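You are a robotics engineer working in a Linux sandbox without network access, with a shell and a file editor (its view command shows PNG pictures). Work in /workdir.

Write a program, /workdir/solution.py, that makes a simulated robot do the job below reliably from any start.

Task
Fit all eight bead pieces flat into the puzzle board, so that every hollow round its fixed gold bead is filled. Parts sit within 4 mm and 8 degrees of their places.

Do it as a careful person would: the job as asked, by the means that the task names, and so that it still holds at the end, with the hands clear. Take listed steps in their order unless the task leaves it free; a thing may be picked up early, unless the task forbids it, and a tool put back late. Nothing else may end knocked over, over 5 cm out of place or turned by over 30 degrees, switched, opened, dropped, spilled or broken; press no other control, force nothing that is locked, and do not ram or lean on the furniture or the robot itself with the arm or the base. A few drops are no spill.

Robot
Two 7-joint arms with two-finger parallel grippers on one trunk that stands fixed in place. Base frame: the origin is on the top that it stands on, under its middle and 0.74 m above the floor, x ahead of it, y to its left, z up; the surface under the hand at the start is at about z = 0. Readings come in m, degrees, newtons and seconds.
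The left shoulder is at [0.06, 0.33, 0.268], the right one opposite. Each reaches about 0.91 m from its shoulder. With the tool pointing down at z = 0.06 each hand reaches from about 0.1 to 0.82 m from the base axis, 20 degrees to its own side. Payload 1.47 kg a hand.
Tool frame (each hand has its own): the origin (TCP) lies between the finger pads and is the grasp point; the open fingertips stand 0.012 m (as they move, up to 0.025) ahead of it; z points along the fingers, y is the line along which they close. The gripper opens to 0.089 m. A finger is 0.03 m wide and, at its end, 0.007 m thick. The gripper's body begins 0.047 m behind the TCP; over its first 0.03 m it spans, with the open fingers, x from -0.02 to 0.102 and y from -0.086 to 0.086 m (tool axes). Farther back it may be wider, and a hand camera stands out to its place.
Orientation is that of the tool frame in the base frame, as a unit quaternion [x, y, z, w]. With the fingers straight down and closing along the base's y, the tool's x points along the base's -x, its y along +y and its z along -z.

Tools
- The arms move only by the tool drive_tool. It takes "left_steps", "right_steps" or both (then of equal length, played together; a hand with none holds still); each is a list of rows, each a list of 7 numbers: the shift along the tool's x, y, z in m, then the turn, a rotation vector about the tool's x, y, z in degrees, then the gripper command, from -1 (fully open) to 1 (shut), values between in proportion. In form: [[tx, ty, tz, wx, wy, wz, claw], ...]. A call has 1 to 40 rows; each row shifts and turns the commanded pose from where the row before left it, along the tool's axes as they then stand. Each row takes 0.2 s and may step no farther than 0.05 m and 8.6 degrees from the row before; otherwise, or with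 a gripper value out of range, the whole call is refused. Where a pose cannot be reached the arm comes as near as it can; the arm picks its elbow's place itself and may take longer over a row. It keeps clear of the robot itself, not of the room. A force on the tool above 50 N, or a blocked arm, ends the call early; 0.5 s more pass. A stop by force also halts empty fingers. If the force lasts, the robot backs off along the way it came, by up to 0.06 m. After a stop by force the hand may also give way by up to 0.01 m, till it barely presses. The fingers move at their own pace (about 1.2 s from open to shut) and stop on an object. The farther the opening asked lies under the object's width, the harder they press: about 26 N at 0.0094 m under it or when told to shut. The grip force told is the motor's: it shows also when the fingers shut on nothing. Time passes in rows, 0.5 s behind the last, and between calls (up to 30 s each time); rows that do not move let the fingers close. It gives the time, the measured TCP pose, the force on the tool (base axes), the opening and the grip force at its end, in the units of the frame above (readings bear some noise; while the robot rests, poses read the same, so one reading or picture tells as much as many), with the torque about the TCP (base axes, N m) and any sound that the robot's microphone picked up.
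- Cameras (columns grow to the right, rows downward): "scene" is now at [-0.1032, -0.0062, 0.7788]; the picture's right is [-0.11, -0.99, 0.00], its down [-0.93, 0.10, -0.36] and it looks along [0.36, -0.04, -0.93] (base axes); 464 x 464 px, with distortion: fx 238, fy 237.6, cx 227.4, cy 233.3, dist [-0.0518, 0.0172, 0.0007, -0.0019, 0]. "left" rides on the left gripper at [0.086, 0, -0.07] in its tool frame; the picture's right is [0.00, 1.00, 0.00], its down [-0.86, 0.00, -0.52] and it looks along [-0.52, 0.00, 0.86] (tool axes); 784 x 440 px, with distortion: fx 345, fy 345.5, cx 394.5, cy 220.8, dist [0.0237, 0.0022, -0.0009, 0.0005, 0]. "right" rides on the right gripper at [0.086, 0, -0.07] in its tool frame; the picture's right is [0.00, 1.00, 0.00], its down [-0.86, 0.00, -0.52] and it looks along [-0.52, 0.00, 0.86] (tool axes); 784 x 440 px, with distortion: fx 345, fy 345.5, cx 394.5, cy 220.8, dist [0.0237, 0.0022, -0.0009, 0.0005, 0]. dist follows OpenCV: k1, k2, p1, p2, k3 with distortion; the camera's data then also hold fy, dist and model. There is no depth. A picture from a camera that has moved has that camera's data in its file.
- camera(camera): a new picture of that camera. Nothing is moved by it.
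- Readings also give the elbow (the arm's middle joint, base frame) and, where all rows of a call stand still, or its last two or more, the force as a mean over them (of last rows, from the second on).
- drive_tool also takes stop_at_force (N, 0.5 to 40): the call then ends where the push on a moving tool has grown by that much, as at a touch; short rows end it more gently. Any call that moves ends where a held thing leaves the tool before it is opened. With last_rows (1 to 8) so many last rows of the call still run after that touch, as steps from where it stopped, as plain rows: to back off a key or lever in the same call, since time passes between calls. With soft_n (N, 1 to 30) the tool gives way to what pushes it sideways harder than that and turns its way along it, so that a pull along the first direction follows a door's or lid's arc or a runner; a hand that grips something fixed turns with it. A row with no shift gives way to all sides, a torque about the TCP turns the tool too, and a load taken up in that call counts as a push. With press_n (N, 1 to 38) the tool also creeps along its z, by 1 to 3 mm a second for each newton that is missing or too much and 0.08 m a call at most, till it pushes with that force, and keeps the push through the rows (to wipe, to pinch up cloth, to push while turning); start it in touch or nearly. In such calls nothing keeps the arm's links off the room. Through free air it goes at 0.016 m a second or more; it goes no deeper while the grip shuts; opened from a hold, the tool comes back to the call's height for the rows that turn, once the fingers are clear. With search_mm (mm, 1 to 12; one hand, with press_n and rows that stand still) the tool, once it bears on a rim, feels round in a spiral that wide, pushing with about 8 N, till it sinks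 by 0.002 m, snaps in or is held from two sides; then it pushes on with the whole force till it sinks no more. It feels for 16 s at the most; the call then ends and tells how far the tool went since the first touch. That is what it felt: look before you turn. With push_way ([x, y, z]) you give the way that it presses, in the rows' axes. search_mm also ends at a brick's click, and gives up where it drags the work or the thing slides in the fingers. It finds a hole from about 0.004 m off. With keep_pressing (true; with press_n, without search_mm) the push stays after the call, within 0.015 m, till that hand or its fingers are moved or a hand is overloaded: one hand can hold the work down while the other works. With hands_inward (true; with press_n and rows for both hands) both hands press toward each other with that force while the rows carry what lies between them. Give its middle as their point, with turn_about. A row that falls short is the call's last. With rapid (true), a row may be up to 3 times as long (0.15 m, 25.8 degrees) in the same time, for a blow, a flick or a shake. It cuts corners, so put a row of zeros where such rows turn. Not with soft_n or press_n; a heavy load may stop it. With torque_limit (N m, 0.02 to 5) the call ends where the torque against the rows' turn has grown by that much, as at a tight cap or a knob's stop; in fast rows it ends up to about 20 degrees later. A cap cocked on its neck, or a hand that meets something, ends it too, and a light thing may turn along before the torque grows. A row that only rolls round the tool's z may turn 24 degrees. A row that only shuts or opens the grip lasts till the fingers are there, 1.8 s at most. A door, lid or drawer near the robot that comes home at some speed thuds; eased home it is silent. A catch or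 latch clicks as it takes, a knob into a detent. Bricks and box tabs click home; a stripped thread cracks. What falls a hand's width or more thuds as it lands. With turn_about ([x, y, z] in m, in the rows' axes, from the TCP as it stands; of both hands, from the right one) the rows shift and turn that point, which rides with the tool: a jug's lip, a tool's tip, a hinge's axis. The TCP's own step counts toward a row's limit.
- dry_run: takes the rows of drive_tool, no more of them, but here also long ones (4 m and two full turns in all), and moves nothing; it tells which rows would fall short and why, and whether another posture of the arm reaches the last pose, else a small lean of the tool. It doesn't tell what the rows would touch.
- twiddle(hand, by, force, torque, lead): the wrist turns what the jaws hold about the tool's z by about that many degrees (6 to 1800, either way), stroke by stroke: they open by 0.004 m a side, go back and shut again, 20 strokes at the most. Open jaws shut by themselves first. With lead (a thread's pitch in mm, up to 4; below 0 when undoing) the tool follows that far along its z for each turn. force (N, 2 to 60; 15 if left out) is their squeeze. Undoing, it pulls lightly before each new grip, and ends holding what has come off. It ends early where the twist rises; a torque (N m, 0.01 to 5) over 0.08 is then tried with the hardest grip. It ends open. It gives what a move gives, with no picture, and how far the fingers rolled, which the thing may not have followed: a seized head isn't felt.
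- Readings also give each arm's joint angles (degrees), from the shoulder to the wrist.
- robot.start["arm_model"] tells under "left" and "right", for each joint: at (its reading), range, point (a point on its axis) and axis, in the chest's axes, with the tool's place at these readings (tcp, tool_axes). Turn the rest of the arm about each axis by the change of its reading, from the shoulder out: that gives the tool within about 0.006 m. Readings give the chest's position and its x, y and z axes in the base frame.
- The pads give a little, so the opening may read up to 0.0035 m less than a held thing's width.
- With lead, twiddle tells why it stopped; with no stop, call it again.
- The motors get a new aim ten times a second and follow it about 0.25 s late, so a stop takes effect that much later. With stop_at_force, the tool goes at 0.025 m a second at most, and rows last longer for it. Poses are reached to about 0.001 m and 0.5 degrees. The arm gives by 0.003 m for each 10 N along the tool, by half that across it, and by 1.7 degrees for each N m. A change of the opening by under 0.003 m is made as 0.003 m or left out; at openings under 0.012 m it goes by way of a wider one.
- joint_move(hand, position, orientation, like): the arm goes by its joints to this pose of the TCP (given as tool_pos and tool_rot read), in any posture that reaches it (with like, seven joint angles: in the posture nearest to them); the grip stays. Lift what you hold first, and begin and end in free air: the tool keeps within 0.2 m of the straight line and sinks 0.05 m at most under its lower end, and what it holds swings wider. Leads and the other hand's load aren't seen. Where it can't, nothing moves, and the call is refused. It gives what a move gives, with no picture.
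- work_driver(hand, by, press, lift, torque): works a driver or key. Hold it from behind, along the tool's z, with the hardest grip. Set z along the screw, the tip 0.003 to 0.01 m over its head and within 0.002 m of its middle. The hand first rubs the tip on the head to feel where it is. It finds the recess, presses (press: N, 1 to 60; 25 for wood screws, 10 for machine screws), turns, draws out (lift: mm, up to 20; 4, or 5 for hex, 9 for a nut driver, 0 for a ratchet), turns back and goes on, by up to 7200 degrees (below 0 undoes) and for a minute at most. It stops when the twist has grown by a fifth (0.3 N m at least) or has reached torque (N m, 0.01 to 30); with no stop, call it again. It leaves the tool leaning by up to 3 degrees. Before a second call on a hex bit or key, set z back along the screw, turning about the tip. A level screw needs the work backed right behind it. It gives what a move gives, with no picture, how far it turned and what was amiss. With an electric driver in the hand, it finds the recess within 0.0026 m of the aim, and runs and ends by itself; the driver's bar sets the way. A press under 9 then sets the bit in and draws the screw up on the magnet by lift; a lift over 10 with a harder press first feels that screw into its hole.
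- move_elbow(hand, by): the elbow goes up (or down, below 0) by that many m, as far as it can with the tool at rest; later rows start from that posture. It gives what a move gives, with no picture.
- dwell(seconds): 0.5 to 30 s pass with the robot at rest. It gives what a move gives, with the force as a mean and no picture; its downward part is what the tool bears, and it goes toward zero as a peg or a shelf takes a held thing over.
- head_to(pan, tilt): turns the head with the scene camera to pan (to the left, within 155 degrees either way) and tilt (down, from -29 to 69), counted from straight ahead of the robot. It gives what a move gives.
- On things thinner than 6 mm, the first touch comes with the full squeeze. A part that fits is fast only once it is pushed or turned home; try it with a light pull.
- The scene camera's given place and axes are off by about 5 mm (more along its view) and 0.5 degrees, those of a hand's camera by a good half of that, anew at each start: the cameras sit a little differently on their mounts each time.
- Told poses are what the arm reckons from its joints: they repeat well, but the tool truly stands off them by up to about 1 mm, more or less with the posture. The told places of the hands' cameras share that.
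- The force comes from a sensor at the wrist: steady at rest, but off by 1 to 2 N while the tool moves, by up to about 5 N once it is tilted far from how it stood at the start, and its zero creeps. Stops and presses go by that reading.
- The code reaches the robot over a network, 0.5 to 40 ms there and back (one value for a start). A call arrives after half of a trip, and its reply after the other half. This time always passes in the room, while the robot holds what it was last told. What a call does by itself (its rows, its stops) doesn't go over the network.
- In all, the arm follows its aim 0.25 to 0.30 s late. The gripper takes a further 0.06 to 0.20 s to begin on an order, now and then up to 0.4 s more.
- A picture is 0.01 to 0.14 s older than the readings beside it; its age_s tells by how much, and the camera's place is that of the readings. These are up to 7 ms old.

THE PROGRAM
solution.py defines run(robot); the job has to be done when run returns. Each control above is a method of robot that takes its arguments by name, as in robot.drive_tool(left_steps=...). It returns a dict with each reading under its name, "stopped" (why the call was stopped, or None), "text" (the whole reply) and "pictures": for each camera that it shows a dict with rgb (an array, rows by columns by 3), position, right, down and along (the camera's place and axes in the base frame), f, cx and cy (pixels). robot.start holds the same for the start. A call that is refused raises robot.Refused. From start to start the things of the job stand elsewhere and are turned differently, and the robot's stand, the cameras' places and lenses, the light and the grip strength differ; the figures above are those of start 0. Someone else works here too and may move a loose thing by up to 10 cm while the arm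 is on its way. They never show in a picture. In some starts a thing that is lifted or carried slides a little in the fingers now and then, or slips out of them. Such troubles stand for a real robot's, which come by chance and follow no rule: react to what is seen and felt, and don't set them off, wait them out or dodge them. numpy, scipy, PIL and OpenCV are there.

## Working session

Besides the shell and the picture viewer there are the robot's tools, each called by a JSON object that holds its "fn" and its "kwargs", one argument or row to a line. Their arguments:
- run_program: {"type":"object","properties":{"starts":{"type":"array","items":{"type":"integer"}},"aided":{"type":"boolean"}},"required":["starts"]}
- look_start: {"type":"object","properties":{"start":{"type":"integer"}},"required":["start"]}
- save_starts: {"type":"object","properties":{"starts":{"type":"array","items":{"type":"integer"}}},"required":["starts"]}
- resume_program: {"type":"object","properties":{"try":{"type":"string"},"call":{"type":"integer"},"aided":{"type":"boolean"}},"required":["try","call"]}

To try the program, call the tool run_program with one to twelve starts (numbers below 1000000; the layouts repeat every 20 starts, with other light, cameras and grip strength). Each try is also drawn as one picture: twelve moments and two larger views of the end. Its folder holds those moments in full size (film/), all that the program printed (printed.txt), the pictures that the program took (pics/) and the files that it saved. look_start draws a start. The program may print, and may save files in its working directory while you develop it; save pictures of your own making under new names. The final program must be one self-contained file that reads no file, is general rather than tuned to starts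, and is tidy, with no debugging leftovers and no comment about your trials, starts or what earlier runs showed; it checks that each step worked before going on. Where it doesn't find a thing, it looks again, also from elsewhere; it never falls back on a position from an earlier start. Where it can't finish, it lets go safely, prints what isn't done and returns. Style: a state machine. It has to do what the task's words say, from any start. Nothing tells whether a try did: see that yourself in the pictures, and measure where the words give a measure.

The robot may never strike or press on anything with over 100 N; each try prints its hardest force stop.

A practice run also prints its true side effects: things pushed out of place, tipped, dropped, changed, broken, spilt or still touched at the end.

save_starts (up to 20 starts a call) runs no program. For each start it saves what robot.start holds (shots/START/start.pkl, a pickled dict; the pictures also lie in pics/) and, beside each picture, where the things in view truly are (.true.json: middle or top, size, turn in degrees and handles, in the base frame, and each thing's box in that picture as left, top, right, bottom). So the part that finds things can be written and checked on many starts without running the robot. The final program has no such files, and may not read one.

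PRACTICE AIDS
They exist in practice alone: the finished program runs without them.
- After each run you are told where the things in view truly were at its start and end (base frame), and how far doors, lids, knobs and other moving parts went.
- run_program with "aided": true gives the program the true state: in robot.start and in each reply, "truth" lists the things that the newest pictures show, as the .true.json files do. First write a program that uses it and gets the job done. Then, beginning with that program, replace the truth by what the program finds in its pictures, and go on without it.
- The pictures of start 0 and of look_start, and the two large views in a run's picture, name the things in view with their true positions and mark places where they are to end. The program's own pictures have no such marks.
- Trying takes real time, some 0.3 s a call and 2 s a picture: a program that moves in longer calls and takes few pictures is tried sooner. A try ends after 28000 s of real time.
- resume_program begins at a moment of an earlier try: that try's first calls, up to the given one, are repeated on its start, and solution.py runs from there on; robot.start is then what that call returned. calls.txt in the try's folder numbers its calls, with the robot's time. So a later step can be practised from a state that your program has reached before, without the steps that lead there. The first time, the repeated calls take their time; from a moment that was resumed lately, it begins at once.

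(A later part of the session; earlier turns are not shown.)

{"fn": "run_program", "kwargs": {
  "starts": [410,412,413,414,415],
  "aided": true
}}

```text
start 410: the program ran to its end; ended at 435 s after 338 calls; force stops 0; side effects: none; picture: runs/022_start410/film.png
truly, at the start (base frame, m): puzzle board middle [0.276, -0.024, 0.015], turned -88.0 degrees; bead puzzle piece middle [0.127, -0.095, 0.01], turned 68.0 degrees; bead puzzle piece middle [0.342, 0.289, 0.01], turned -116.0 degrees; bead puzzle piece middle [0.279, -0.426, 0.01], turned -103.0 degrees; bead puzzle piece middle [0.315, 0.144, 0.01], turned -52.0 degrees; bead puzzle piece middle [0.171, 0.216, 0.01], turned -149.0 degrees; bead puzzle piece middle [0.475, -0.005, 0.01], turned 112.0 degrees; bead puzzle piece middle [0.317, -0.249, 0.01], turned 125.0 degrees; bead puzzle piece middle [0.422, 0.171, 0.01], turned 12.0 degrees; stock box middle [0.645, 0.486, 0.075], turned -92.0 degrees
truly, at the end (base frame, m): puzzle board middle [0.276, -0.024, 0.015], turned -89.0 degrees; bead puzzle piece middle [0.306, 0.007, 0.02], turned -89.0 degrees; bead puzzle piece middle [0.318, -0.054, 0.02], turned -88.0 degrees; bead puzzle piece middle [0.285, 0.006, 0.02], turned -88.0 degrees; bead puzzle piece middle [0.287, -0.055, 0.02], turned -89.0 degrees; bead puzzle piece middle [0.265, -0.035, 0.02], turned -178.0 degrees; bead puzzle piece middle [0.234, 0.015, 0.02], turned -89.0 degrees; bead puzzle piece middle [0.234, -0.016, 0.02], turned -88.0 degrees; bead puzzle piece middle [0.235, -0.067, 0.02], turned 1.0 degrees
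FAULTS {'white': 'dropboard', 'purple': 'board', 'green': 'board', 'orange': 'drop', 'blue': 'board'}
    0s #0 SURVEY missing []
    4s #1 CALIBRATE l board p-90 (0,) [ 2.8  3.9 -4.8]
   15s #4 INSPECT l board p-90 (0,) (0.2757 -0.0238 0.0000 y1.3 t0.0) seated 0  
   17s #5 APPROACH l black p-90 w40 f0.0  pi ca in ch ok
   42s #11 CALIBRATE r blue p-90 w41 f0.5  [-4.2  0.3  2.4]
   FAULT board (0.3387 -0.0065 0.0000 y23.3 t0.0)
   56s #14 APPROACH r blue p-90 w41 f0.5  pi ca RECOVER None SET_DOWN
   87s #18 INSPECT r board p-90 (0,) (0.2751 -0.0256 0.0000 y1.5 t0.0) seated 1  
   90s #19 INSPECT r board p-90 (-30,) (0.2754 -0.0239 0.0000 y1.5 t0.0) seated 1  
   91s #20 APPROACH r blue p-90 w61 f0.5  pi ca in ch ok
   FAULT board (0.2019 0.0391 0.0000 y-11.8 t0.0)
  115s #26 APPROACH r purple p-90 w41 f0.5  pi ca RECOVER None SET_DOWN
  146s #30 INSPECT r board p-90 (30,) (0.2765 -0.0259 0.0000 y1.5 t0.0) seated 2 [('purple', '(0.3209 -0.0799 0.0100 y-102.1 t0.0)')] 
  150s #31 INSPECT r board p-90 (-60,) (0.2757 -0.0240 0.0000 y1.5 t0.0) seated 2 [('purple', '(0.3145 -0.0801 0.0239 y-93.1 t33.4)')] 
  152s #32 APPROACH r purple p-90 w20 f4.9 RELOC(0.5200 -0.0200 0.0100 y-90.0 t0.0) pi ca SET_DOWN
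  184s #36 APPROACH r purple p-90 w41 f0.5  pi ca in ch ok
  207s #42 APPROACH r pink p-90 w40 f0.5  pi ca in ch ok
  231s #48 APPROACH r red p-90 w61 f0.5  pi ca in ch ok
   FAULT drop orange (0.3485 0.0236 0.0810 y-94.9 t0.2 FLIP) # 57
  259s #54 APPROACH r orange p-90 w20 f0.0  pi ca RECOVER (0.4030 -0.0017 0.0099 y66.8 t0.0 FLIP)
  283s #58 INSPECT r board p-90 (60,) (0.2760 -0.0266 0.0000 y1.2 t0.0) seated 5  
  286s #59 APPROACH l orange p-90 w20 f12.7 RELOC(0.4316 0.0292 0.0254 y85.3 t72.0) pi ca SET_DOWN
  316s #63 APPROACH l orange p-90 w20 f0.0  pi ca in ch ok
   FAULT board (0.3206 -0.0745 0.0000 y-11.8 t0.0)
  343s #70 APPROACH l green p-90 w40 f0.5  pi ca in ch ok
   FAULT dropboard white (0.2699 -0.0104 0.0790 y140.9 t0.2 FLIP) # 80
  368s #77 APPROACH r white p-30 w49 f1.0  pi ca RECOVER (0.2751 -0.0031 0.0351 y1.5 t0.8)
  400s #81 INSPECT r board p-30 (-90,) (0.2759 -0.0246 0.0000 y1.2 t0.0) seated 7 [('white', '(0.2752 -0.0032 0.0349 y1.7 t0.3)')] 
  402s #82 APPROACH r white p-30 w49 f1.0  pi ca in ch ok
  423s #88 INSPECT r board p-30 (90,) (0.2766 -0.0241 0.0000 y1.3 t0.0) seated 8  
Done: all eight pieces are seated in the board.
  429s #89 FINISH end 435s ext 0.550

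start 412: the program ran to its end; ended at 498 s after 352 calls; force stops 0; side effects: none; picture: runs/022_start412/film.png
truly, at the start (base frame, m): puzzle board middle [0.405, 0.048, 0.015], turned -80.0 degrees; bead puzzle piece middle [0.105, 0.081, 0.01], turned -50.0 degrees; bead puzzle piece middle [0.196, -0.019, 0.01], turned 52.0 degrees; bead puzzle piece middle [0.267, -0.187, 0.01], turned -15.0 degrees; bead puzzle piece middle [0.243, 0.078, 0.01], turned -176.0 degrees; bead puzzle piece middle [0.287, 0.216, 0.01], turned 57.0 degrees; bead puzzle piece middle [0.054, -0.126, 0.01], turned 156.0 degrees; bead puzzle piece middle [0.354, -0.226, 0.01], turned -81.0 degrees; bead puzzle piece middle [0.088, 0.224, 0.01], turned -137.0 degrees
truly, at the end (base frame, m): puzzle board middle [0.405, 0.048, 0.015], turned -80.0 degrees; bead puzzle piece middle [0.43, 0.084, 0.02], turned -79.0 degrees; bead puzzle piece middle [0.451, 0.025, 0.02], turned -79.0 degrees; bead puzzle piece middle [0.41, 0.08, 0.02], turned -80.0 degrees; bead puzzle piece middle [0.421, 0.019, 0.02], turned -80.0 degrees; bead puzzle piece middle [0.397, 0.036, 0.02], turned 11.0 degrees; bead puzzle piece middle [0.358, 0.081, 0.02], turned -78.0 degrees; bead puzzle piece middle [0.363, 0.051, 0.02], turned -81.0 degrees; bead puzzle piece middle [0.372, 0.0, 0.02], turned -170.0 degrees
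op'}
    0s #0 SURVEY missing []
    5s #1 CALIBRATE l board p-90 (0,) [ 2.   1.6 -2.4]
   16s #4 INSPECT l board p-90 (0,) (0.4048 0.0492 0.0000 y10.1 t0.0) seated 0  
   18s #5 CALIBRATE r black p-60 w40 f3.1 RELOC(0.2800 -0.0600 0.0100 y-0.0 t0.0) [ 4.5  2.2 -3.7]
   36s #8 APPROACH r black p-60 w40 f3.1 RELOC(0.2800 -0.0600 0.0100 y-0.0 t0.0) (0.0874 0.2248 0.0099 y43.2 t0.0)
   45s #9 APPROACH r black p-60 w40 f5.8 RELOC(0.2800 -0.0600 0.0100 y90.0 t0.0) pi ca SET_DOWN
   78s #13 APPROACH r black p-60 w40 f0.0  pi ca in ch ok
   FAULT misplace blue [-8. -2.  0.] 15 h 7.5 # 23
  100s #19 APPROACH r blue p-60 w61 f0.5  pi ca in ch ok
  132s #24 APPROACH l purple p-90 w41 f0.5  (0.0587 -0.1239 0.0100 y156.3 t0.0)
  144s #25 APPROACH l purple p-90 w40 f2.4 RELOC(0.2800 -0.1800 0.0100 y-90.0 t0.0) pi ca SET_DOWN
   FAULT dropboard purple (0.3727 0.0060 0.0800 y6.7 t0.4 FLIP) # 32
  174s #29 APPROACH l purple p-90 w41 f0.5  pi ca RECOVER (0.3568 0.0240 0.0282 y-109.6 t57.9)
  198s #33 INSPECT l board p-90 (-30,) (0.4045 0.0483 0.0000 y10.3 t0.0) seated 2 [('purple', '(0.3550 0.0235 0.0282 y-109.0 t58.1)')] 
  204s #34 APPROACH r purple p-30 w49 f2.0 RELOC(0.2800 -0.0200 0.0100 y-0.0 t0.0) (0.3554 0.0235 0.0284 y-108.9 t60.6)
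  218s #35 APPROACH r purple p-30 w49 f1.5 RELOC(0.4800 -0.0800 0.0100 y-90.0 t0.0) pi ca SET_DOWN
  251s #39 APPROACH r purple p-30 w41 f0.5  pi ca in ch ok
   FAULT board (0.4099 0.1032 0.0000 y29.3 t0.0)
  277s #45 APPROACH r pink p-30 w40 f0.5  pi ca in ch ok
  305s #52 APPROACH r red p-30 w61 f0.5  pi ca in ch ok
  330s #58 APPROACH r orange p-30 w20 f0.0  pi ca in ch ok
   FAULT misplace green [ -3. -12.   0.] -10 h 17.8 # 68
  355s #64 APPROACH r green p-30 w40 f0.5  pi ca in ch NOT SEATED
  382s #69 INSPECT r board p-30 (0,) (0.4046 0.0478 0.0000 y10.1 t0.0) seated 6 [('green', '(0.4172 0.0096 0.0256 y-62.5 t11.0)')] 
  388s #70 APPROACH r green p-30 w40 f4.6 RELOC(0.4400 -0.0800 0.0100 y-0.0 t0.0) pi ca SET_DOWN
  419s #74 APPROACH r green p-30 w41 f0.5  pi ca in ch ok
   FAULT drop white (0.3186 0.1780 0.0790 y-178.8 t0.1 FLIP) # 83
  439s #80 APPROACH r white p-30 w49 f1.0  pi ca RECOVER (0.3355 0.1507 0.0101 y78.6 t0.0)
  461s #84 INSPECT r board p-30 (-30,) (0.4043 0.0473 0.0000 y10.1 t0.0) seated 7  
  464s #85 APPROACH r white p-30 w49 f1.0  pi ca in ch ok
  487s #91 INSPECT r board p-30 (30,) (0.4050 0.0473 0.0000 y10.1 t0.0) seated 8  
Done: all eight pieces are seated in the board.
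  492s #92 FINISH end 498s ext 0.518

start 413: the program ran to its end; ended at 433 s after 327 calls; force stops 0; side effects: none; picture: runs/022_start413/film.png
truly, at the start (base frame, m): puzzle board middle [0.296, 0.048, 0.015], turned -3.0 degrees; bead puzzle piece middle [0.536, 0.151, 0.01], turned 68.0 degrees; bead puzzle piece middle [0.278, -0.141, 0.01], turned 121.0 degrees; bead puzzle piece middle [0.396, 0.356, 0.01], turned 12.0 degrees; bead puzzle piece middle [0.43, 0.176, 0.01], turned -47.0 degrees; bead puzzle piece middle [0.173, -0.281, 0.01], turned 170.0 degrees; bead puzzle piece middle [0.41, -0.073, 0.01], turned -54.0 degrees; bead puzzle piece middle [0.25, 0.202, 0.01], turned -6.0 degrees; bead puzzle piece middle [0.567, -0.153, 0.01], turned 171.0 degrees
truly, at the end (base frame, m): puzzle board middle [0.295, 0.049, 0.015], turned -2.0 degrees; bead puzzle piece middle [0.265, 0.081, 0.02], turned -3.0 degrees; bead puzzle piece middle [0.327, 0.089, 0.02], turned -2.0 degrees; bead puzzle piece middle [0.264, 0.06, 0.02], turned -2.0 degrees; bead puzzle piece middle [0.326, 0.058, 0.02], turned -2.0 degrees; bead puzzle piece middle [0.305, 0.038, 0.02], turned 178.0 degrees; bead puzzle piece middle [0.252, 0.009, 0.02], turned -2.0 degrees; bead puzzle piece middle [0.282, 0.008, 0.02], turned -2.0 degrees; bead puzzle piece middle [0.334, 0.006, 0.02], turned 88.0 degrees
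FAULTS {'orange': 'dropboard', 'green': 'moved', 'blue': 'dropboard', 'purple': 'slide', 'pink': 'dropboard'}
    0s #0 SURVEY missing []
    4s #1 CALIBRATE l board p-90 (0,) [ 0.8  2.7 -5.2]
   15s #4 INSPECT l board p-90 (0,) (0.2965 0.0464 0.0000 y-2.9 t0.0) seated 0  
   17s #5 APPROACH l black p-90 w41 f0.0  pi ca in ch ok
   FAULT dropboard blue (0.2861 0.0833 0.0793 y87.1 t0.2 FLIP) # 14
   43s #11 APPROACH l blue p-90 w40 f0.5  pi ca RECOVER (0.2694 0.0682 0.0304 y-30.0 t16.8)
   66s #15 INSPECT l board p-90 (-30,) (0.2960 0.0475 0.0000 y-2.9 t0.0) seated 1 [('blue', '(0.2693 0.0690 0.0297 y-30.0 t16.1)')] 
   72s #16 APPROACH l blue p-90 w40 f0.5  pi ca in ch ok
   FAULT slide purple -2 -14 # 24
   99s #22 APPROACH l purple p-90 w41 f0.5  pi ca in ch ok
  121s #28 CALIBRATE r pink p-90 w40 f0.5  [ 3.6 -1.6 -0.2]
   FAULT dropboard pink (0.2784 0.0847 0.0788 y176.1 t0.3 FLIP) # 34
  136s #31 APPROACH r pink p-90 w40 f0.5  pi ca RECOVER (0.2882 0.0961 0.0284 y39.1 t60.5)
  158s #35 INSPECT r board p-90 (0,) (0.2946 0.0491 0.0000 y-2.4 t0.0) seated 3 [('pink', '(0.2889 0.0962 0.0296 y-141.4 t60.9)')] 
  163s #36 APPROACH l pink p-90 w66 f2.5 RELOC(0.5400 0.0200 0.0100 y180.0 t0.0) pi ca SET_DOWN
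  200s #40 APPROACH l pink p-90 w40 f0.5  pi ca in ch ok
  226s #47 APPROACH l red p-90 w61 f0.5  pi ca in ch ok
   FAULT dropboard orange (0.3105 -0.0061 0.0801 y40.1 t0.0 FLIP) # 56
  250s #53 APPROACH l orange p-90 w20 f0.0  pi ca RECOVER (0.2980 0.0275 0.0306 y-131.8 t49.7 FLIP)
  271s #57 INSPECT l board p-90 (30,) (0.2943 0.0472 0.0000 y-2.5 t0.0) seated 5 [('orange', '(0.2979 0.0259 0.0302 y-131.1 t48.6 FLIP)')] 
  277s #58 APPROACH l orange p-90 w66 f5.2 RELOC(0.4800 0.1000 0.0100 y-90.0 t0.0 FLIP) (0.2988 0.0278 0.0303 y-131.2 t49.5 FLIP)
  288s #59 APPROACH l orange p-90 w66 f3.1 RELOC(0.4800 0.1000 0.0100 y90.0 t0.0 FLIP) pi ca SET_DOWN
  320s #63 APPROACH l orange p-90 w20 f12.7 RELOC(0.4516 0.0492 0.0254 y85.3 t72.0) pi ca SET_DOWN
   FAULT moved green (0.4098 0.1989 0.0100 y-46.7 t0.0)
  345s #67 APPROACH l orange p-90 w20 f0.0  pi ca in ch ok
  368s #73 APPROACH l green p-90 w40 f0.5  (0.4357 0.1759 0.0101 y-47.7 t0.0)
  374s #74 APPROACH l green p-90 w40 f0.5  pi ca in ch ok
  393s #80 APPROACH l white p-90 w49 f6.7  pi ca in ch ok
  424s #86 INSPECT l board p-90 (-60,) (0.2939 0.0481 0.0000 y-2.5 t0.0) seated 8  
Done: all eight pieces are seated in the board.
  430s #87 FINISH end 433s ext 0.510

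start 414: the program ran to its end; ended at 440 s after 330 calls; force stops 0; side effects: none; picture: runs/022_start414/film.png
truly, at the start (base frame, m): puzzle board middle [0.237, -0.07, 0.015], turned 79.0 degrees; bead puzzle piece middle [0.19, 0.084, 0.01], turned -68.0 degrees; bead puzzle piece middle [0.16, -0.252, 0.01], turned 85.0 degrees; bead puzzle piece middle [0.292, 0.169, 0.01], turned 32.0 degrees; bead puzzle piece middle [0.46, -0.164, 0.01], turned 131.0 degrees; bead puzzle piece middle [0.071, -0.149, 0.01], turned -156.0 degrees; bead puzzle piece middle [0.003, 0.224, 0.01], turned -129.0 degrees; bead puzzle piece middle [0.102, -0.012, 0.01], turned -171.0 degrees; bead puzzle piece middle [0.295, -0.203, 0.01], turned 77.0 degrees
truly, at the end (base frame, m): puzzle board middle [0.237, -0.069, 0.015], turned 79.0 degrees; bead puzzle piece middle [0.201, -0.093, 0.02], turned 79.0 degrees; bead puzzle piece middle [0.203, -0.031, 0.02], turned 78.0 degrees; bead puzzle piece middle [0.222, -0.098, 0.02], turned 78.0 degrees; bead puzzle piece middle [0.234, -0.037, 0.02], turned 78.0 degrees; bead puzzle piece middle [0.249, -0.062, 0.02], turned -12.0 degrees; bead puzzle piece middle [0.27, -0.117, 0.02], turned 79.0 degrees; bead puzzle piece middle [0.276, -0.087, 0.02], turned 79.0 degrees; bead puzzle piece middle [0.286, -0.037, 0.02], turned -11.0 degrees
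FAULTS {'orange': 'moved', 'purple': 'misplace', 'blue': 'dropboard', 'black': 'dropboard', 'red': 'dropboard'}
    0s #0 SURVEY missing []
   12s #2 CALIBRATE l board p-90 (0,) [-1.1 -1.6 -3.6]
   22s #5 INSPECT l board p-90 (0,) (0.2378 -0.0707 0.0000 y78.9 t0.0) seated 0  
   FAULT dropboard black (0.3044 -0.1412 0.0805 y78.0 t0.2 FLIP) # 9
   25s #6 APPROACH l black p-90 w40 f0.0  pi ca RECOVER (0.3600 -0.1396 0.0099 y59.9 t0.0)
   46s #10 INSPECT l board p-90 (-30,) (0.2375 -0.0697 0.0000 y78.8 t0.0) seated 0  
   48s #11 APPROACH l black p-90 w40 f0.0  pi ca in ch ok
   FAULT dropboard blue (0.2754 -0.0126 0.0772 y66.2 t0.1 FLIP) # 20
   69s #17 APPROACH l blue p-90 w61 f0.5  pi ca RECOVER (0.3056 0.0979 0.0099 y143.1 t0.0 FLIP)
   91s #21 INSPECT l board p-90 (30,) (0.2375 -0.0706 0.0000 y78.8 t0.0) seated 1  
   94s #22 CALIBRATE r blue p-90 w20 f12.1 RELOC(0.3317 0.0359 0.0295 y-0.0 t72.0) [ 3.2  0.7 -3.3]
  109s #25 APPROACH r blue p-90 w20 f12.1 RELOC(0.3317 0.0359 0.0295 y-0.0 t72.0) pi ca SET_DOWN
  137s #29 APPROACH r blue p-90 w61 f0.5  pi ca in ch ok
  160s #35 APPROACH l purple p-90 w49 f6.3 RELOC(0.2800 0.1000 0.0100 y-0.0 t0.0) pi ca SET_DOWN
   FAULT misplace purple [1. 4. 0.] 6 h 5.8 # 43
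  197s #39 APPROACH l purple p-90 w41 f0.5  pi ca in ch ok
  222s #44 APPROACH l pink p-90 w40 f5.3 RELOC(0.4000 0.0000 0.0100 y-0.0 t0.0) pi ca SET_DOWN
  253s #48 APPROACH l pink p-90 w40 f0.5  pi ca in ch ok
   FAULT dropboard red (0.2004 -0.0107 0.0770 y69.6 t0.2 FLIP) # 57
  277s #54 APPROACH l red p-90 w61 f0.5  pi ca RECOVER (0.2063 -0.0179 0.0264 y155.4 t21.7)
  303s #58 INSPECT l board p-90 (-60,) (0.2381 -0.0673 0.0000 y78.6 t0.0) seated 4 [('red', '(0.2064 -0.0165 0.0259 y155.0 t19.8)')] 
   FAULT moved orange (0.2371 -0.2354 0.0100 y104.1 t0.0)
  308s #59 APPROACH l red p-90 w20 f0.0  pi ca in ch ok
  340s #66 APPROACH l orange p-60 w20 f0.0  (0.1550 -0.2456 0.0099 y85.1 t0.0)
  352s #67 APPROACH l orange p-60 w34 f1.0  pi ca in ch ok
  377s #73 APPROACH l green p-60 w40 f0.5  pi ca in ch ok
  401s #79 APPROACH l white p-60 w49 f1.0  pi ca in ch ok
  430s #85 INSPECT l board p-60 (60,) (0.2376 -0.0698 0.0000 y78.6 t0.0) seated 8  
Done: all eight pieces are seated in the board.
  434s #86 FINISH end 440s ext 0.542

start 415: the program ran to its end; ended at 426 s after 306 calls; force stops 0; side effects: none; picture: runs/022_start415/film.png
truly, at the start (base frame, m): puzzle board middle [0.451, 0.214, 0.015], turned 88.0 degrees; bead puzzle piece middle [0.305, -0.068, 0.01], turned -131.0 degrees; bead puzzle piece middle [0.522, 0.055, 0.01], turned -120.0 degrees; bead puzzle piece middle [0.551, -0.133, 0.01], turned 171.0 degrees; bead puzzle piece middle [0.276, 0.166, 0.01], turned 161.0 degrees; bead puzzle piece middle [0.222, 0.265, 0.01], turned -110.0 degrees; bead puzzle piece middle [0.334, -0.266, 0.01], turned -114.0 degrees; bead puzzle piece middle [0.428, -0.061, 0.01], turned 26.0 degrees; bead puzzle piece middle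 [0.201, -0.016, 0.01], turned -166.0 degrees
truly, at the end (base frame, m): puzzle board middle [0.451, 0.214, 0.015], turned 88.0 degrees; bead puzzle piece middle [0.42, 0.185, 0.02], turned 89.0 degrees; bead puzzle piece middle [0.411, 0.246, 0.02], turned 88.0 degrees; bead puzzle piece middle [0.44, 0.184, 0.02], turned 87.0 degrees; bead puzzle piece middle [0.443, 0.246, 0.02], turned 87.0 degrees; bead puzzle piece middle [0.463, 0.224, 0.02], turned 177.0 degrees; bead puzzle piece middle [0.491, 0.171, 0.02], turned 87.0 degrees; bead puzzle piece middle [0.492, 0.202, 0.02], turned -93.0 degrees; bead puzzle piece middle [0.494, 0.253, 0.02], turned 178.0 degrees
FAULTS {'green': 'misplace', 'white': 'drop', 'red': 'dropboard', 'orange': 'moved', 'pink': 'dropboard'}
    0s #0 SURVEY missing []
    5s #1 CALIBRATE l board p-90 (0,) [-1.4  0.5  0.2]
   16s #4 INSPECT l board p-90 (0,) (0.4528 0.2136 0.0000 y-2.2 t0.0) seated 0  
   18s #5 APPROACH l black p-90 w40 f0.0  pi ca in ch ok
   44s #11 APPROACH l blue p-90 w61 f0.5  pi ca in ch ok
   71s #17 APPROACH l purple p-90 w41 f0.5  pi ca in ch ok
   FAULT dropboard pink (0.5043 0.2124 0.0806 y-99.4 t0.1 FLIP) # 26
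  100s #23 APPROACH l pink p-90 w40 f0.5  pi ca RECOVER (0.4926 0.2022 0.0218 y88.6 t0.4)
  128s #27 INSPECT l board p-90 (-30,) (0.4530 0.2133 0.0000 y-2.2 t0.0) seated 4  
   FAULT dropboard red (0.4277 0.1339 0.0765 y20.0 t0.1 FLIP) # 31
  133s #28 APPROACH l red p-90 w61 f0.5  pi ca RECOVER (0.4243 0.1291 0.0161 y102.5 t29.3)
  159s #32 INSPECT l board p-90 (30,) (0.4525 0.2142 0.0000 y-2.2 t0.0) seated 4 [('red', '(0.4244 0.1292 0.0171 y102.9 t30.6)')] 
  166s #33 APPROACH l red p-90 w20 f0.0 RELOC(0.2800 -0.0200 0.0100 y90.0 t0.0) pi ca SET_DOWN
   FAULT moved orange (0.5277 0.0733 0.0100 y-107.6 t0.0)
  199s #37 APPROACH l red p-90 w61 f0.5  pi ca in ch ok
  222s #43 APPROACH l orange p-90 w20 f0.0  pi ca in ch ok
   FAULT misplace green [  2. -12.   0.] 9 h 17.6 # 53
  249s #49 APPROACH l green p-90 w40 f0.5  pi ca in ch NOT SEATED
  277s #54 INSPECT l board p-90 (-60,) (0.4527 0.2140 0.0000 y-2.4 t0.0) seated 6 [('green', '(0.4436 0.2455 0.0254 y99.2 t10.0)')] 
  282s #55 APPROACH l green p-90 w40 f0.5 RELOC(0.3800 0.0000 0.0100 y-0.0 t0.0) (0.4434 0.2458 0.0246 y99.2 t8.5)
  288s #56 APPROACH l green p-90 w40 f0.5 RELOC(0.3800 0.0000 0.0100 y-0.0 t0.0) pi ca SET_DOWN
  321s #60 APPROACH l green p-90 w40 f0.5  pi ca in ch ok
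  343s #66 CALIBRATE r white p-30 w49 f1.0  [ 2.  -2.2 -2.5]
   FAULT drop white (0.3039 0.2612 0.0794 y-179.8 t0.1 FLIP) # 72
  362s #69 APPROACH r white p-30 w49 f1.0  pi ca RECOVER (0.3092 0.2435 0.0102 y53.3 t0.0)
  386s #73 INSPECT r board p-30 (0,) (0.4520 0.2131 0.0000 y-1.9 t0.0) seated 7  
  390s #74 APPROACH r white p-30 w49 f1.0  pi ca in ch ok
  414s #80 INSPECT r board p-30 (-60,) (0.4519 0.2145 0.0000 y-2.0 t0.0) seated 8  
Done: all eight pieces are seated in the board.
  418s #81 FINISH end 426s ext 0.508
```

```bash
cd /workdir; ls; cat dev/build.sh; wc -l dev/p*_*.py; ls runs | tail -10
```

```text
dev
pics
runs
shots
solution.py
start0
viz
#!/bin/bash
# usage: build.sh [extra dev files...]
cd /workdir/dev; cat p1_head.py p2_kin.py p3_puzzle.py p4_plan.py p5_vision.py p6_rig.py p7_job.py "$@" > /tmp/sol.py && python -c "import ast;ast.parse(open('/tmp/sol.py').read())" && cp /tmp/sol.py /workdir/solution.py; wc -l /workdir/solution.py
  130 dev/p1_head.py
  129 dev/p2_kin.py
  129 dev/p3_puzzle.py
  159 dev/p4_plan.py
  368 dev/p5_vision.py
  129 dev/p6_rig.py
  544 dev/p7_job.py
 1588 total
020_start402
020_start404
020_start406
020_start409
021_start406
022_start410
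022_start412
022_start413
022_start414
022_start415
```

```bash
cd /workdir; cat dev/p1_head.py dev/p2_kin.py dev/p3_puzzle.py
```

```text
"""Fit the eight bead pieces into the puzzle board.

Lengths are in metres and angles in degrees, in the robot's base frame unless said otherwise.
"""
import itertools
from collections import Counter
from contextlib import suppress
from dataclasses import dataclass, replace
from enum import Enum, auto
from functools import lru_cache

import cv2
import numpy as np
from scipy.spatial.distance import cdist
from scipy.spatial.transform import Rotation

# ---------------------------------------------------------------- the puzzle

PITCH = 0.0205          # from one hollow to the next
RADIUS = 0.010          # of a bead
CELLS = 6               # hollows along a side of the board
BOARD_HALF = 0.0715     # from the board's middle to the outside of its wall
WALL = 0.010            # the wall's thickness
WALL_TOP = 0.022
CONE_TOP = 0.0165       # the cones that stand between the hollows
SEAT = 0.020            # height of a bead's middle in its hollow

SHAPES = {
    "red": ((0, 2), (1, 2), (2, 2), (0, 1), (0, 0)),
    "orange": ((0, 1), (1, 1), (2, 1), (2, 0)),
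    "blue": ((1, 2), (1, 1), (2, 1), (1, 0), (0, 0)),
    "green": ((0, 2), (1, 2), (1, 1), (2, 1), (2, 0)),
    "white": ((1, 0), (0, 1), (1, 1), (2, 1), (1, 2)),
    "purple": ((0, 1), (0, 0), (1, 0)),
    "pink": ((0, 1), (1, 1), (1, 0), (2, 0)),
    "black": ((0, 0), (0, 1), (1, 0), (1, 1)),
}
HANDED = ("orange", "blue", "pink")     # the shapes that differ from their mirror images

# ---------------------------------------------------------------- the robot

HANDS = ("left", "right")
SIDE = {"left": 1, "right": -1}
FULL_GAP = 0.0888
FINGER_HALF_WIDTH = 0.015
GRIP_DEPTH = 0.0035     # how far the fingertips reach below the beads' middles
LEANS = (0, 6, -6, 18, -18, 33, -33, -48)    # of the fingers, about the line along which they close
UP = np.array([0.0, 0.0, 1.0])


def wrap(angle):
    return (angle + 180.0) % 360.0 - 180.0


def turn(axis, angle):
    c, s = np.cos(np.radians(angle)), np.sin(np.radians(angle))
    if axis == "x":
        return np.array([[1.0, 0, 0], [0, c, -s], [0, s, c]])
    if axis == "y":
        return np.array([[c, 0, s], [0, 1.0, 0], [-s, 0, c]])
    return np.array([[c, -s, 0], [s, c, 0], [0, 0, 1.0]])


def leaning(direction):
    """The shortest turn that takes the upright to this direction."""
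    x, y, z = direction
    azimuth = np.degrees(np.arctan2(y, x))
    return turn("z", azimuth) @ turn("y", np.degrees(np.arctan2(np.hypot(x, y), z))) @ turn("z", -azimuth)


class Pose:
    """A rigid frame: its axes as columns, and its origin."""

    def __init__(self, axes=np.eye(3), origin=(0.0, 0.0, 0.0)):
        self.axes, self.origin = np.array(axes, float), np.array(origin, float)

    def __matmul__(self, other):
        if isinstance(other, Pose):
            return Pose(self.axes @ other.axes, self @ other.origin)
        return np.asarray(other) @ self.axes.T + self.origin

    def __hash__(self):
        return hash((self.axes.tobytes(), self.origin.tobytes()))

    def __eq__(self, other):
        return hash(self) == hash(other)

    def inverse(self):
        return Pose(self.axes.T, -self.axes.T @ self.origin)

    def moved(self, shift, rotvec=(0.0, 0.0, 0.0)):
        """Shifted, and turned about its origin, along the axes of the frame it is given in."""
        return Pose(Rotation.from_rotvec(rotvec, degrees=True).as_matrix() @ self.axes, self.origin + shift)

    def at_height(self, z):
        return Pose(self.axes, (*self.origin[:2], z))

    def apart(self, other):
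        """The level distance to another frame."""
        return np.linalg.norm((self.origin - other.origin)[:2])

    def angle_to(self, other):
        return np.degrees(Rotation.from_matrix(self.axes.T @ other.axes).magnitude())

    def levelled(self):
        """With its tilt taken out, whichever side is up."""
        return Pose(leaning(self.axes[:, 2] * np.copysign(1, self.axes[2, 2])).T @ self.axes, self.origin)

    @property
    def yaw(self):
        return np.degrees(np.arctan2(-self.axes[0, 1], self.axes[1, 1]))

    @property
    def tilt(self):
        return np.degrees(np.arccos(min(1.0, abs(self.axes[2, 2]))))


def flat(x, y, z, yaw):
    return Pose(turn("z", yaw), (x, y, z))


def pointing_down(x, y, z, yaw, lean=0.0):
    return Pose(turn("z", yaw) @ turn("y", 180 - lean), (x, y, z))


def tip_lead(gap):
    """How far the fingertips stand ahead of the TCP: the fingers swing on links."""
    return np.sqrt(0.055 ** 2 - (gap / 2 - 0.0095) ** 2) - 0.030


# ---------------------------------------------------------------- arm geometry

LINKS = np.array([(0, 0, 0), (0, 0, 0), (0, 0, 0.293), (0.0525, 0, 0), (-0.0776, 0, 0.3425), (0, 0, 0),
                  (-0.076, 0, 0.097), (0, 0, 0.1498)])
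JOINT_LOW = np.array([-150, -110, -170, 5, -80, 10, -160])
JOINT_HIGH = np.array([150, 110, 170, 175, 80, 170, 160])
BERTH = 0.012       # the room that the robot itself keeps between its two arms
LANE = 0.58         # the arms keep within this much of the middle line: furniture may stand beside the table

# The left arm's outline as capsules: link (7 is the tool), two ends, radius. The right is its mirror image.
ARM_CAPSULES = (
    (0, (0, 0, -0.258), (0, 0, -0.218), 0.065), (0, (0, 0, -0.2), (0, 0, -0.07), 0.052),
    (0, (0, -0.07, 0), (0, 0.045, 0), 0.056),
    (1, (0, -0.075, 0), (0, -0.06, 0.14), 0.054), (1, (0, 0, 0.12), (0, 0, 0.22), 0.055),
    (2, (0.0525, -0.05, 0), (0.0525, 0.05, 0), 0.058), (2, (0, 0, -0.08), (0, -0.05, 0), 0.055),
    (3, (0, 0, 0), (-0.0776, 0, 0.09), 0.058), (3, (-0.0776, 0, 0.09), (-0.0776, 0, 0.24), 0.048),
    (4, (0, -0.03, -0.09), (0, -0.03, 0), 0.05), (5, (0, 0, 0), (-0.076, 0, 0), 0.052),
    (7, (0, 0, -0.24), (0, 0, -0.155), 0.045),
    (7, (0, -0.017, -0.135), (0, 0.017, -0.135), 0.039), (7, (0, -0.025, -0.10), (0, 0.025, -0.10), 0.032),
    (7, (0, -0.032, -0.07), (0, 0.032, -0.07), 0.025), (7, (0.09, 0, -0.075), (0.03, 0, -0.13), 0.024),
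)
MAST_CAPSULES = (((0, 0, 0), (0, 0, 0.04), 0.056), ((-0.11, 0.01, 0.098), (0.062, 0.01, 0.098), 0.018),
                 ((-0.11, -0.01, 0.098), (0.062, -0.01, 0.098), 0.018),
                 ((-0.01, 0, 0.11), (-0.035, 0, 0.21), 0.03), ((-0.04, 0, 0.23), (-0.16, 0, 0.70), 0.04),
                 ((-0.15, 0, 0.75), (-0.13, 0, 0.80), 0.09))


def spheres(start, end, radius):
    count = 2 + int(np.linalg.norm(np.subtract(end, start)) / (0.7 * radius))
    return np.c_[np.linspace(start, end, count), np.full(count, radius)]


MAST = np.vstack([spheres(*capsule) for capsule in MAST_CAPSULES])
ARM = [np.vstack([spheres(*c[1:]) for c in ARM_CAPSULES if c[0] == link] or [np.zeros((0, 4))])
       for link in range(8)]


def shoulder(hand):
    return np.array([0.06, 0.33 * SIDE[hand], 0.268])


def link_frames(hand, joints):
    """The frames of the seven links and of the tool."""
    frame, frames = Pose(origin=shoulder(hand)), []
    for k, angle in enumerate(joints):
        frame = frame @ Pose(turn("y", angle) if k % 2 else turn("z", -SIDE[hand] * angle), LINKS[k])
        frames.append(frame)
    return frames + [frame @ Pose(turn("z", 180), LINKS[7])]


def posture(hand, tool):
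    """Joint angles that give this tool pose with the elbow up, or None where there are none in range."""
    along = tool.axes[:, 2]
    flange = tool @ (0, 0, -LINKS[6, 2] - LINKS[7, 2]) - shoulder(hand)
    upper, fore = LINKS[2] + LINKS[3], LINKS[4]
    a, b = np.linalg.norm(upper), np.linalg.norm(fore)
    lean_a, lean_b = np.arctan2(upper[0], upper[2]), np.arctan2(fore[0], fore[2])
    forearm, wrist = np.eye(3), None
    heading = flange * (1, 1, 0)
    for _ in range(12):
        offset = heading - (heading @ along) * along
        before, wrist = wrist, flange + LINKS[6, 0] * offset / np.linalg.norm(offset)
        c = np.linalg.norm(wrist)
        if not abs(a - b) < c < a + b - 0.004:
            return None
        azimuth = np.degrees(np.arctan2(wrist[1], wrist[0]))
        q2 = np.degrees(np.arccos(wrist[2] / c) - lean_a - np.arccos((a * a + c * c - b * b) / (2 * a * c)))
        q4 = np.degrees(lean_a - lean_b + np.arccos((c * c - a * a - b * b) / (2 * a * b)))
        forearm = turn("z", azimuth) @ turn("y", q2 + q4)
        heading = forearm[:, 2]
        if before is not None and np.linalg.norm(wrist - before) < 2e-4:
            break
    else:
        return None
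    rest = forearm.T @ tool.axes @ turn("z", 180)
    q5, q6, q7 = np.degrees([np.arctan2(rest[1, 2], rest[0, 2]), np.arccos(min(1.0, rest[2, 2])),
                             np.arctan2(rest[2, 1], -rest[2, 0])])
    joints = np.array([-SIDE[hand] * azimuth, q2, 0, q4, -SIDE[hand] * q5, q6, -SIDE[hand] * q7])
    return joints if ((JOINT_LOW <= joints) & (joints <= JOINT_HIGH)).all() else None


def outline(hand, joints, gap):
    """Spheres (middle, radius) that cover the arm, link by link."""
    fingers = [spheres((0, s * (gap / 2 + 0.003), 0.008), (0, s * (0.045 + 0.3 * gap), -0.055), 0.017)
               for s in (-1, 1)]
    parts = ARM[:7] + [np.vstack([ARM[7], *fingers])]
    return [np.c_[frame @ (part[:, :3] * (1, SIDE[hand], 1)), part[:, 3]]
            for frame, part in zip(link_frames(hand, joints), parts)]


def distance(first, second):
    return (cdist(first[:, :3], second[:, :3]) - first[:, 3:] - second[:, 3]).min()


def clearances(parts, other_arms):
    """How far an arm's outline is from each outline of the other arm, or else from the nearest other thing."""
    arm, links = np.vstack(parts[1:]), np.vstack(parts[1:7])
    own = min(distance(arm, MAST), distance(np.vstack(parts[5:]), np.vstack(parts[:2])),
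              LANE - (np.abs(arm[:, 1]) + arm[:, 3]).max(), (links[:, 2] - links[:, 3]).min() - SEAT - RADIUS)
    return np.array([min(own, distance(arm, other_arm) - BERTH) for other_arm in other_arms])


def parked(azimuth, roll=90.0):
    """The posture of an idle arm: upright over its foot, and turned outward by `azimuth`."""
    return np.array([-azimuth, -25, 0, 45, 0, 135, roll])


def sweep(hand, start, goal, step=0.035):
    """Tool poses from start to goal that go round the arm's foot and keep the wrist off its stop."""
    foot = shoulder(hand)

    def polar(tool):
        dx, dy = (tool.origin - foot)[:2]
        azimuth = np.degrees(np.arctan2(dy, dx))
        middle = azimuth + 180
        lean = Rotation.from_matrix(pointing_down(0, 0, 0, tool.yaw).axes.T @ tool.axes).as_rotvec(degrees=True)
        return np.r_[np.hypot(dx, dy), azimuth, tool.origin[2], middle + wrap(tool.yaw - middle), lean]

    a, b = polar(start), polar(goal)
    change = b - a
    length = np.linalg.norm([change[0], max(a[0], b[0]) * np.radians(change[1]), change[2]])
    count = max(1, int(np.ceil(max(length / step, np.linalg.norm(change[3:]) / 7.5))))
    poses = []
    for reach, azimuth, z, yaw, *lean in np.linspace(a, b, count + 1)[1:]:
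        x, y, _ = foot + turn("z", azimuth) @ (reach, 0, 0)
        poses.append(pointing_down(x, y, z, yaw) @ Pose().moved(0, lean))
    return poses


# ---------------------------------------------------------------- tiling and grasps

def cell_xy(cells):
    """Where hollows lie in the board's frame."""
    return (np.asarray(cells, float) - (CELLS - 1) / 2) * PITCH


def beads_of(name):
    """The middles of a piece's beads in its own frame, whose origin is their mean."""
    cells = np.array(SHAPES[name], float)
    return np.c_[(cells - cells.mean(axis=0)) * PITCH, np.zeros(len(cells))]


def turned_cells(name, quarters):
    cells = SHAPES[name]
    for _ in range(quarters):
        cells = [(-y, x) for x, y in cells]
    x0, y0 = min(cells)
    return frozenset((x - x0, y - y0) for x, y in cells)


def symmetries(name):
    """The turns about the upright that leave a piece as it was."""
    return [90 * k for k in range(4) if turned_cells(name, k) == turned_cells(name, 0)]


def aligned(name, pose, former):
    """Of the poses that mean the same for a piece, the one that is turned most like the former."""
    return min((pose @ flat(0, 0, 0, spin) for spin in symmetries(name)), key=former.angle_to)


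def solve_tiling(free, names):
    """Each piece's pose in the board's frame such that they cover the free hollows, or None."""
    if not names:
        return {}
    x0, y0 = min(free)
    for name in names:
        for quarters in range(4 // len(symmetries(name))):
            cells = {(x0 + x, y0 + y) for x, y in turned_cells(name, quarters)}
            rest = solve_tiling(free - cells, [n for n in names if n != name]) if cells <= free else None
            if rest is not None:
                return {name: flat(*cell_xy(list(cells)).mean(axis=0), SEAT, 90 * quarters), **rest}
    return None


@dataclass(frozen=True)
class Grasp:
    tool: Pose          # in the piece's frame
    width: float
    flaw: float         # 0 for the best hold


def pinch(beads, tool):
    """Where each finger stops as it closes on these beads, and which of them it meets."""
    local = tool.inverse() @ beads
    beside = np.maximum(np.abs(local[:, 0]) - FINGER_HALF_WIDTH, 0)
    beyond = np.hypot(beside, np.maximum(local[:, 2], 0))
    bulge = np.sqrt(np.maximum(RADIUS ** 2 - beyond ** 2, 0))
    reach = np.where(beyond < RADIUS, np.outer((-1, 1), local[:, 1]) + bulge, -1.0)
    return reach.max(axis=1) * (-1, 1), reach > reach.max(axis=1, keepdims=True) - 1e-4


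def grasp_at(beads, across, height, lean):
    """Fingers that close along y about x = across and z = height, or None where that is no safe hold.

    Leaning fingers take the beads there with their lower corner; a positive lean lowers the camera.
    """
    corner = np.sign(lean) * (FINGER_HALF_WIDTH - 0.006)
    tips = pointing_down(across, 0, height, 0, lean) @ Pose(origin=(-corner, 0, GRIP_DEPTH))
    (low, high), (on_low, on_high) = pinch(beads, tips)
    if not 0 < high - low < 0.07:
        return None
    first, second, touched = beads[on_low], beads[on_high], beads[on_low | on_high, 0]
    overlap = np.minimum(first.max(axis=0), second.max(axis=0)) - np.maximum(first.min(axis=0), second.min(axis=0))
    skew = np.degrees(np.arctan2(np.hypot(*np.minimum(overlap[::2], 0)), high - low))   # of the line of the contacts
    drift = max(np.abs(pinch(beads, tips.moved((off, 0, 0)))[0] - (low, high)).max() for off in (-0.0025, 0.0025))
    if skew > 13 or drift > 3e-4 or abs(touched.max() + touched.min() - 2 * across) > 1e-3:
        return None
    if np.ptp(touched) < 1e-3 or skew > 0.2:
        flaw = 1.0 + 200 * abs(across) + skew / 2
    elif np.ptp(touched) > 1.2 * PITCH:
        flaw = 1.0
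    else:
        flaw = 0.0 if overlap[0] > 1e-3 else 0.5
    tool = tips @ Pose(origin=(0, (low + high) / 2, -tip_lead(high - low)))
    return Grasp(tool, high - low, flaw + (1 + abs(lean) / 10 if lean else 0))


@lru_cache(maxsize=None)
def grasps_of(name, up=(0, 0, 1), leans=LEANS):
    """The ways to pinch a piece from the direction `up` of its own frame that still hold when the hand is a little off."""
    grasps = []
    for yaw, lean in itertools.product(range(0, 360, 15), leans):
        frame = Pose(leaning(up) @ turn("z", yaw))
        beads = beads_of(name) @ frame.axes
        middles = {(round((a[0] + b[0]) / 2, 5), round(min(a[2], b[2]), 5)) for a in beads for b in beads}
        for grasp in filter(None, (grasp_at(beads, *middle, lean) for middle in sorted(middles))):
            grasps.append(replace(grasp, tool=frame @ grasp.tool))
    return sorted(grasps, key=lambda grasp: grasp.flaw)


def grasps_for(name, pose):
    """The ways to pinch a piece that lies like this: square to its upper face and, if it is aslant, from straight above."""
    ups = {(0, 0, np.copysign(1, pose.axes[2, 2])), tuple(np.round(pose.axes[2] * 6) / 6) if pose.tilt > 10 else None}
    return sorted((grasp for up in ups - {None} for grasp in grasps_of(name, up)), key=lambda grasp: grasp.flaw)


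@lru_cache(maxsize=None)
def underside(inner, outer):
    """Points of the tool's frame that may come down on something while the fingers are between two openings."""
    fingers = [(x, side * y, tip_lead(inner) - back)
               for back, thickness in ((0.0, 0.007), (0.009, 0.009), (0.018, 0.016), (0.03, 0.017), (0.05, 0.031))
               for x in np.linspace(-FINGER_HALF_WIDTH, FINGER_HALF_WIDTH, 9)
               for y in np.linspace(inner / 2, outer / 2 + thickness, 5) for side in (-1, 1)]
    camera = [(x, y, -0.042) for x in np.linspace(0.06, 0.105, 6) for y in np.linspace(-0.025, 0.025, 6)]
    body = [(-0.02, y, -0.047) for y in np.linspace(-0.06, 0.06, 13)]
    return np.array(fingers + camera + body)


def held_off(tool, inner, outer, beads, board):
    """How far above this pose the hand comes to rest on beads, on the board or on the table."""
    points = tool @ underside(inner, outer)
    depth = RADIUS ** 2 - np.sum((points[:, None, :2] - beads[:, :2]) ** 2, axis=2)
    on_beads = np.where(depth > 0, beads[:, 2] + np.sqrt(np.abs(depth)), 0).max(axis=1)
    out = np.abs(board.inverse() @ points)[:, :2].max(axis=1)
    on_board = np.select([out < BOARD_HALF - WALL - 0.002, out < BOARD_HALF + 0.002], [CONE_TOP, WALL_TOP], 0)
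    return max(0.0, (np.maximum(on_beads, on_board) - points[:, 2]).max())
```

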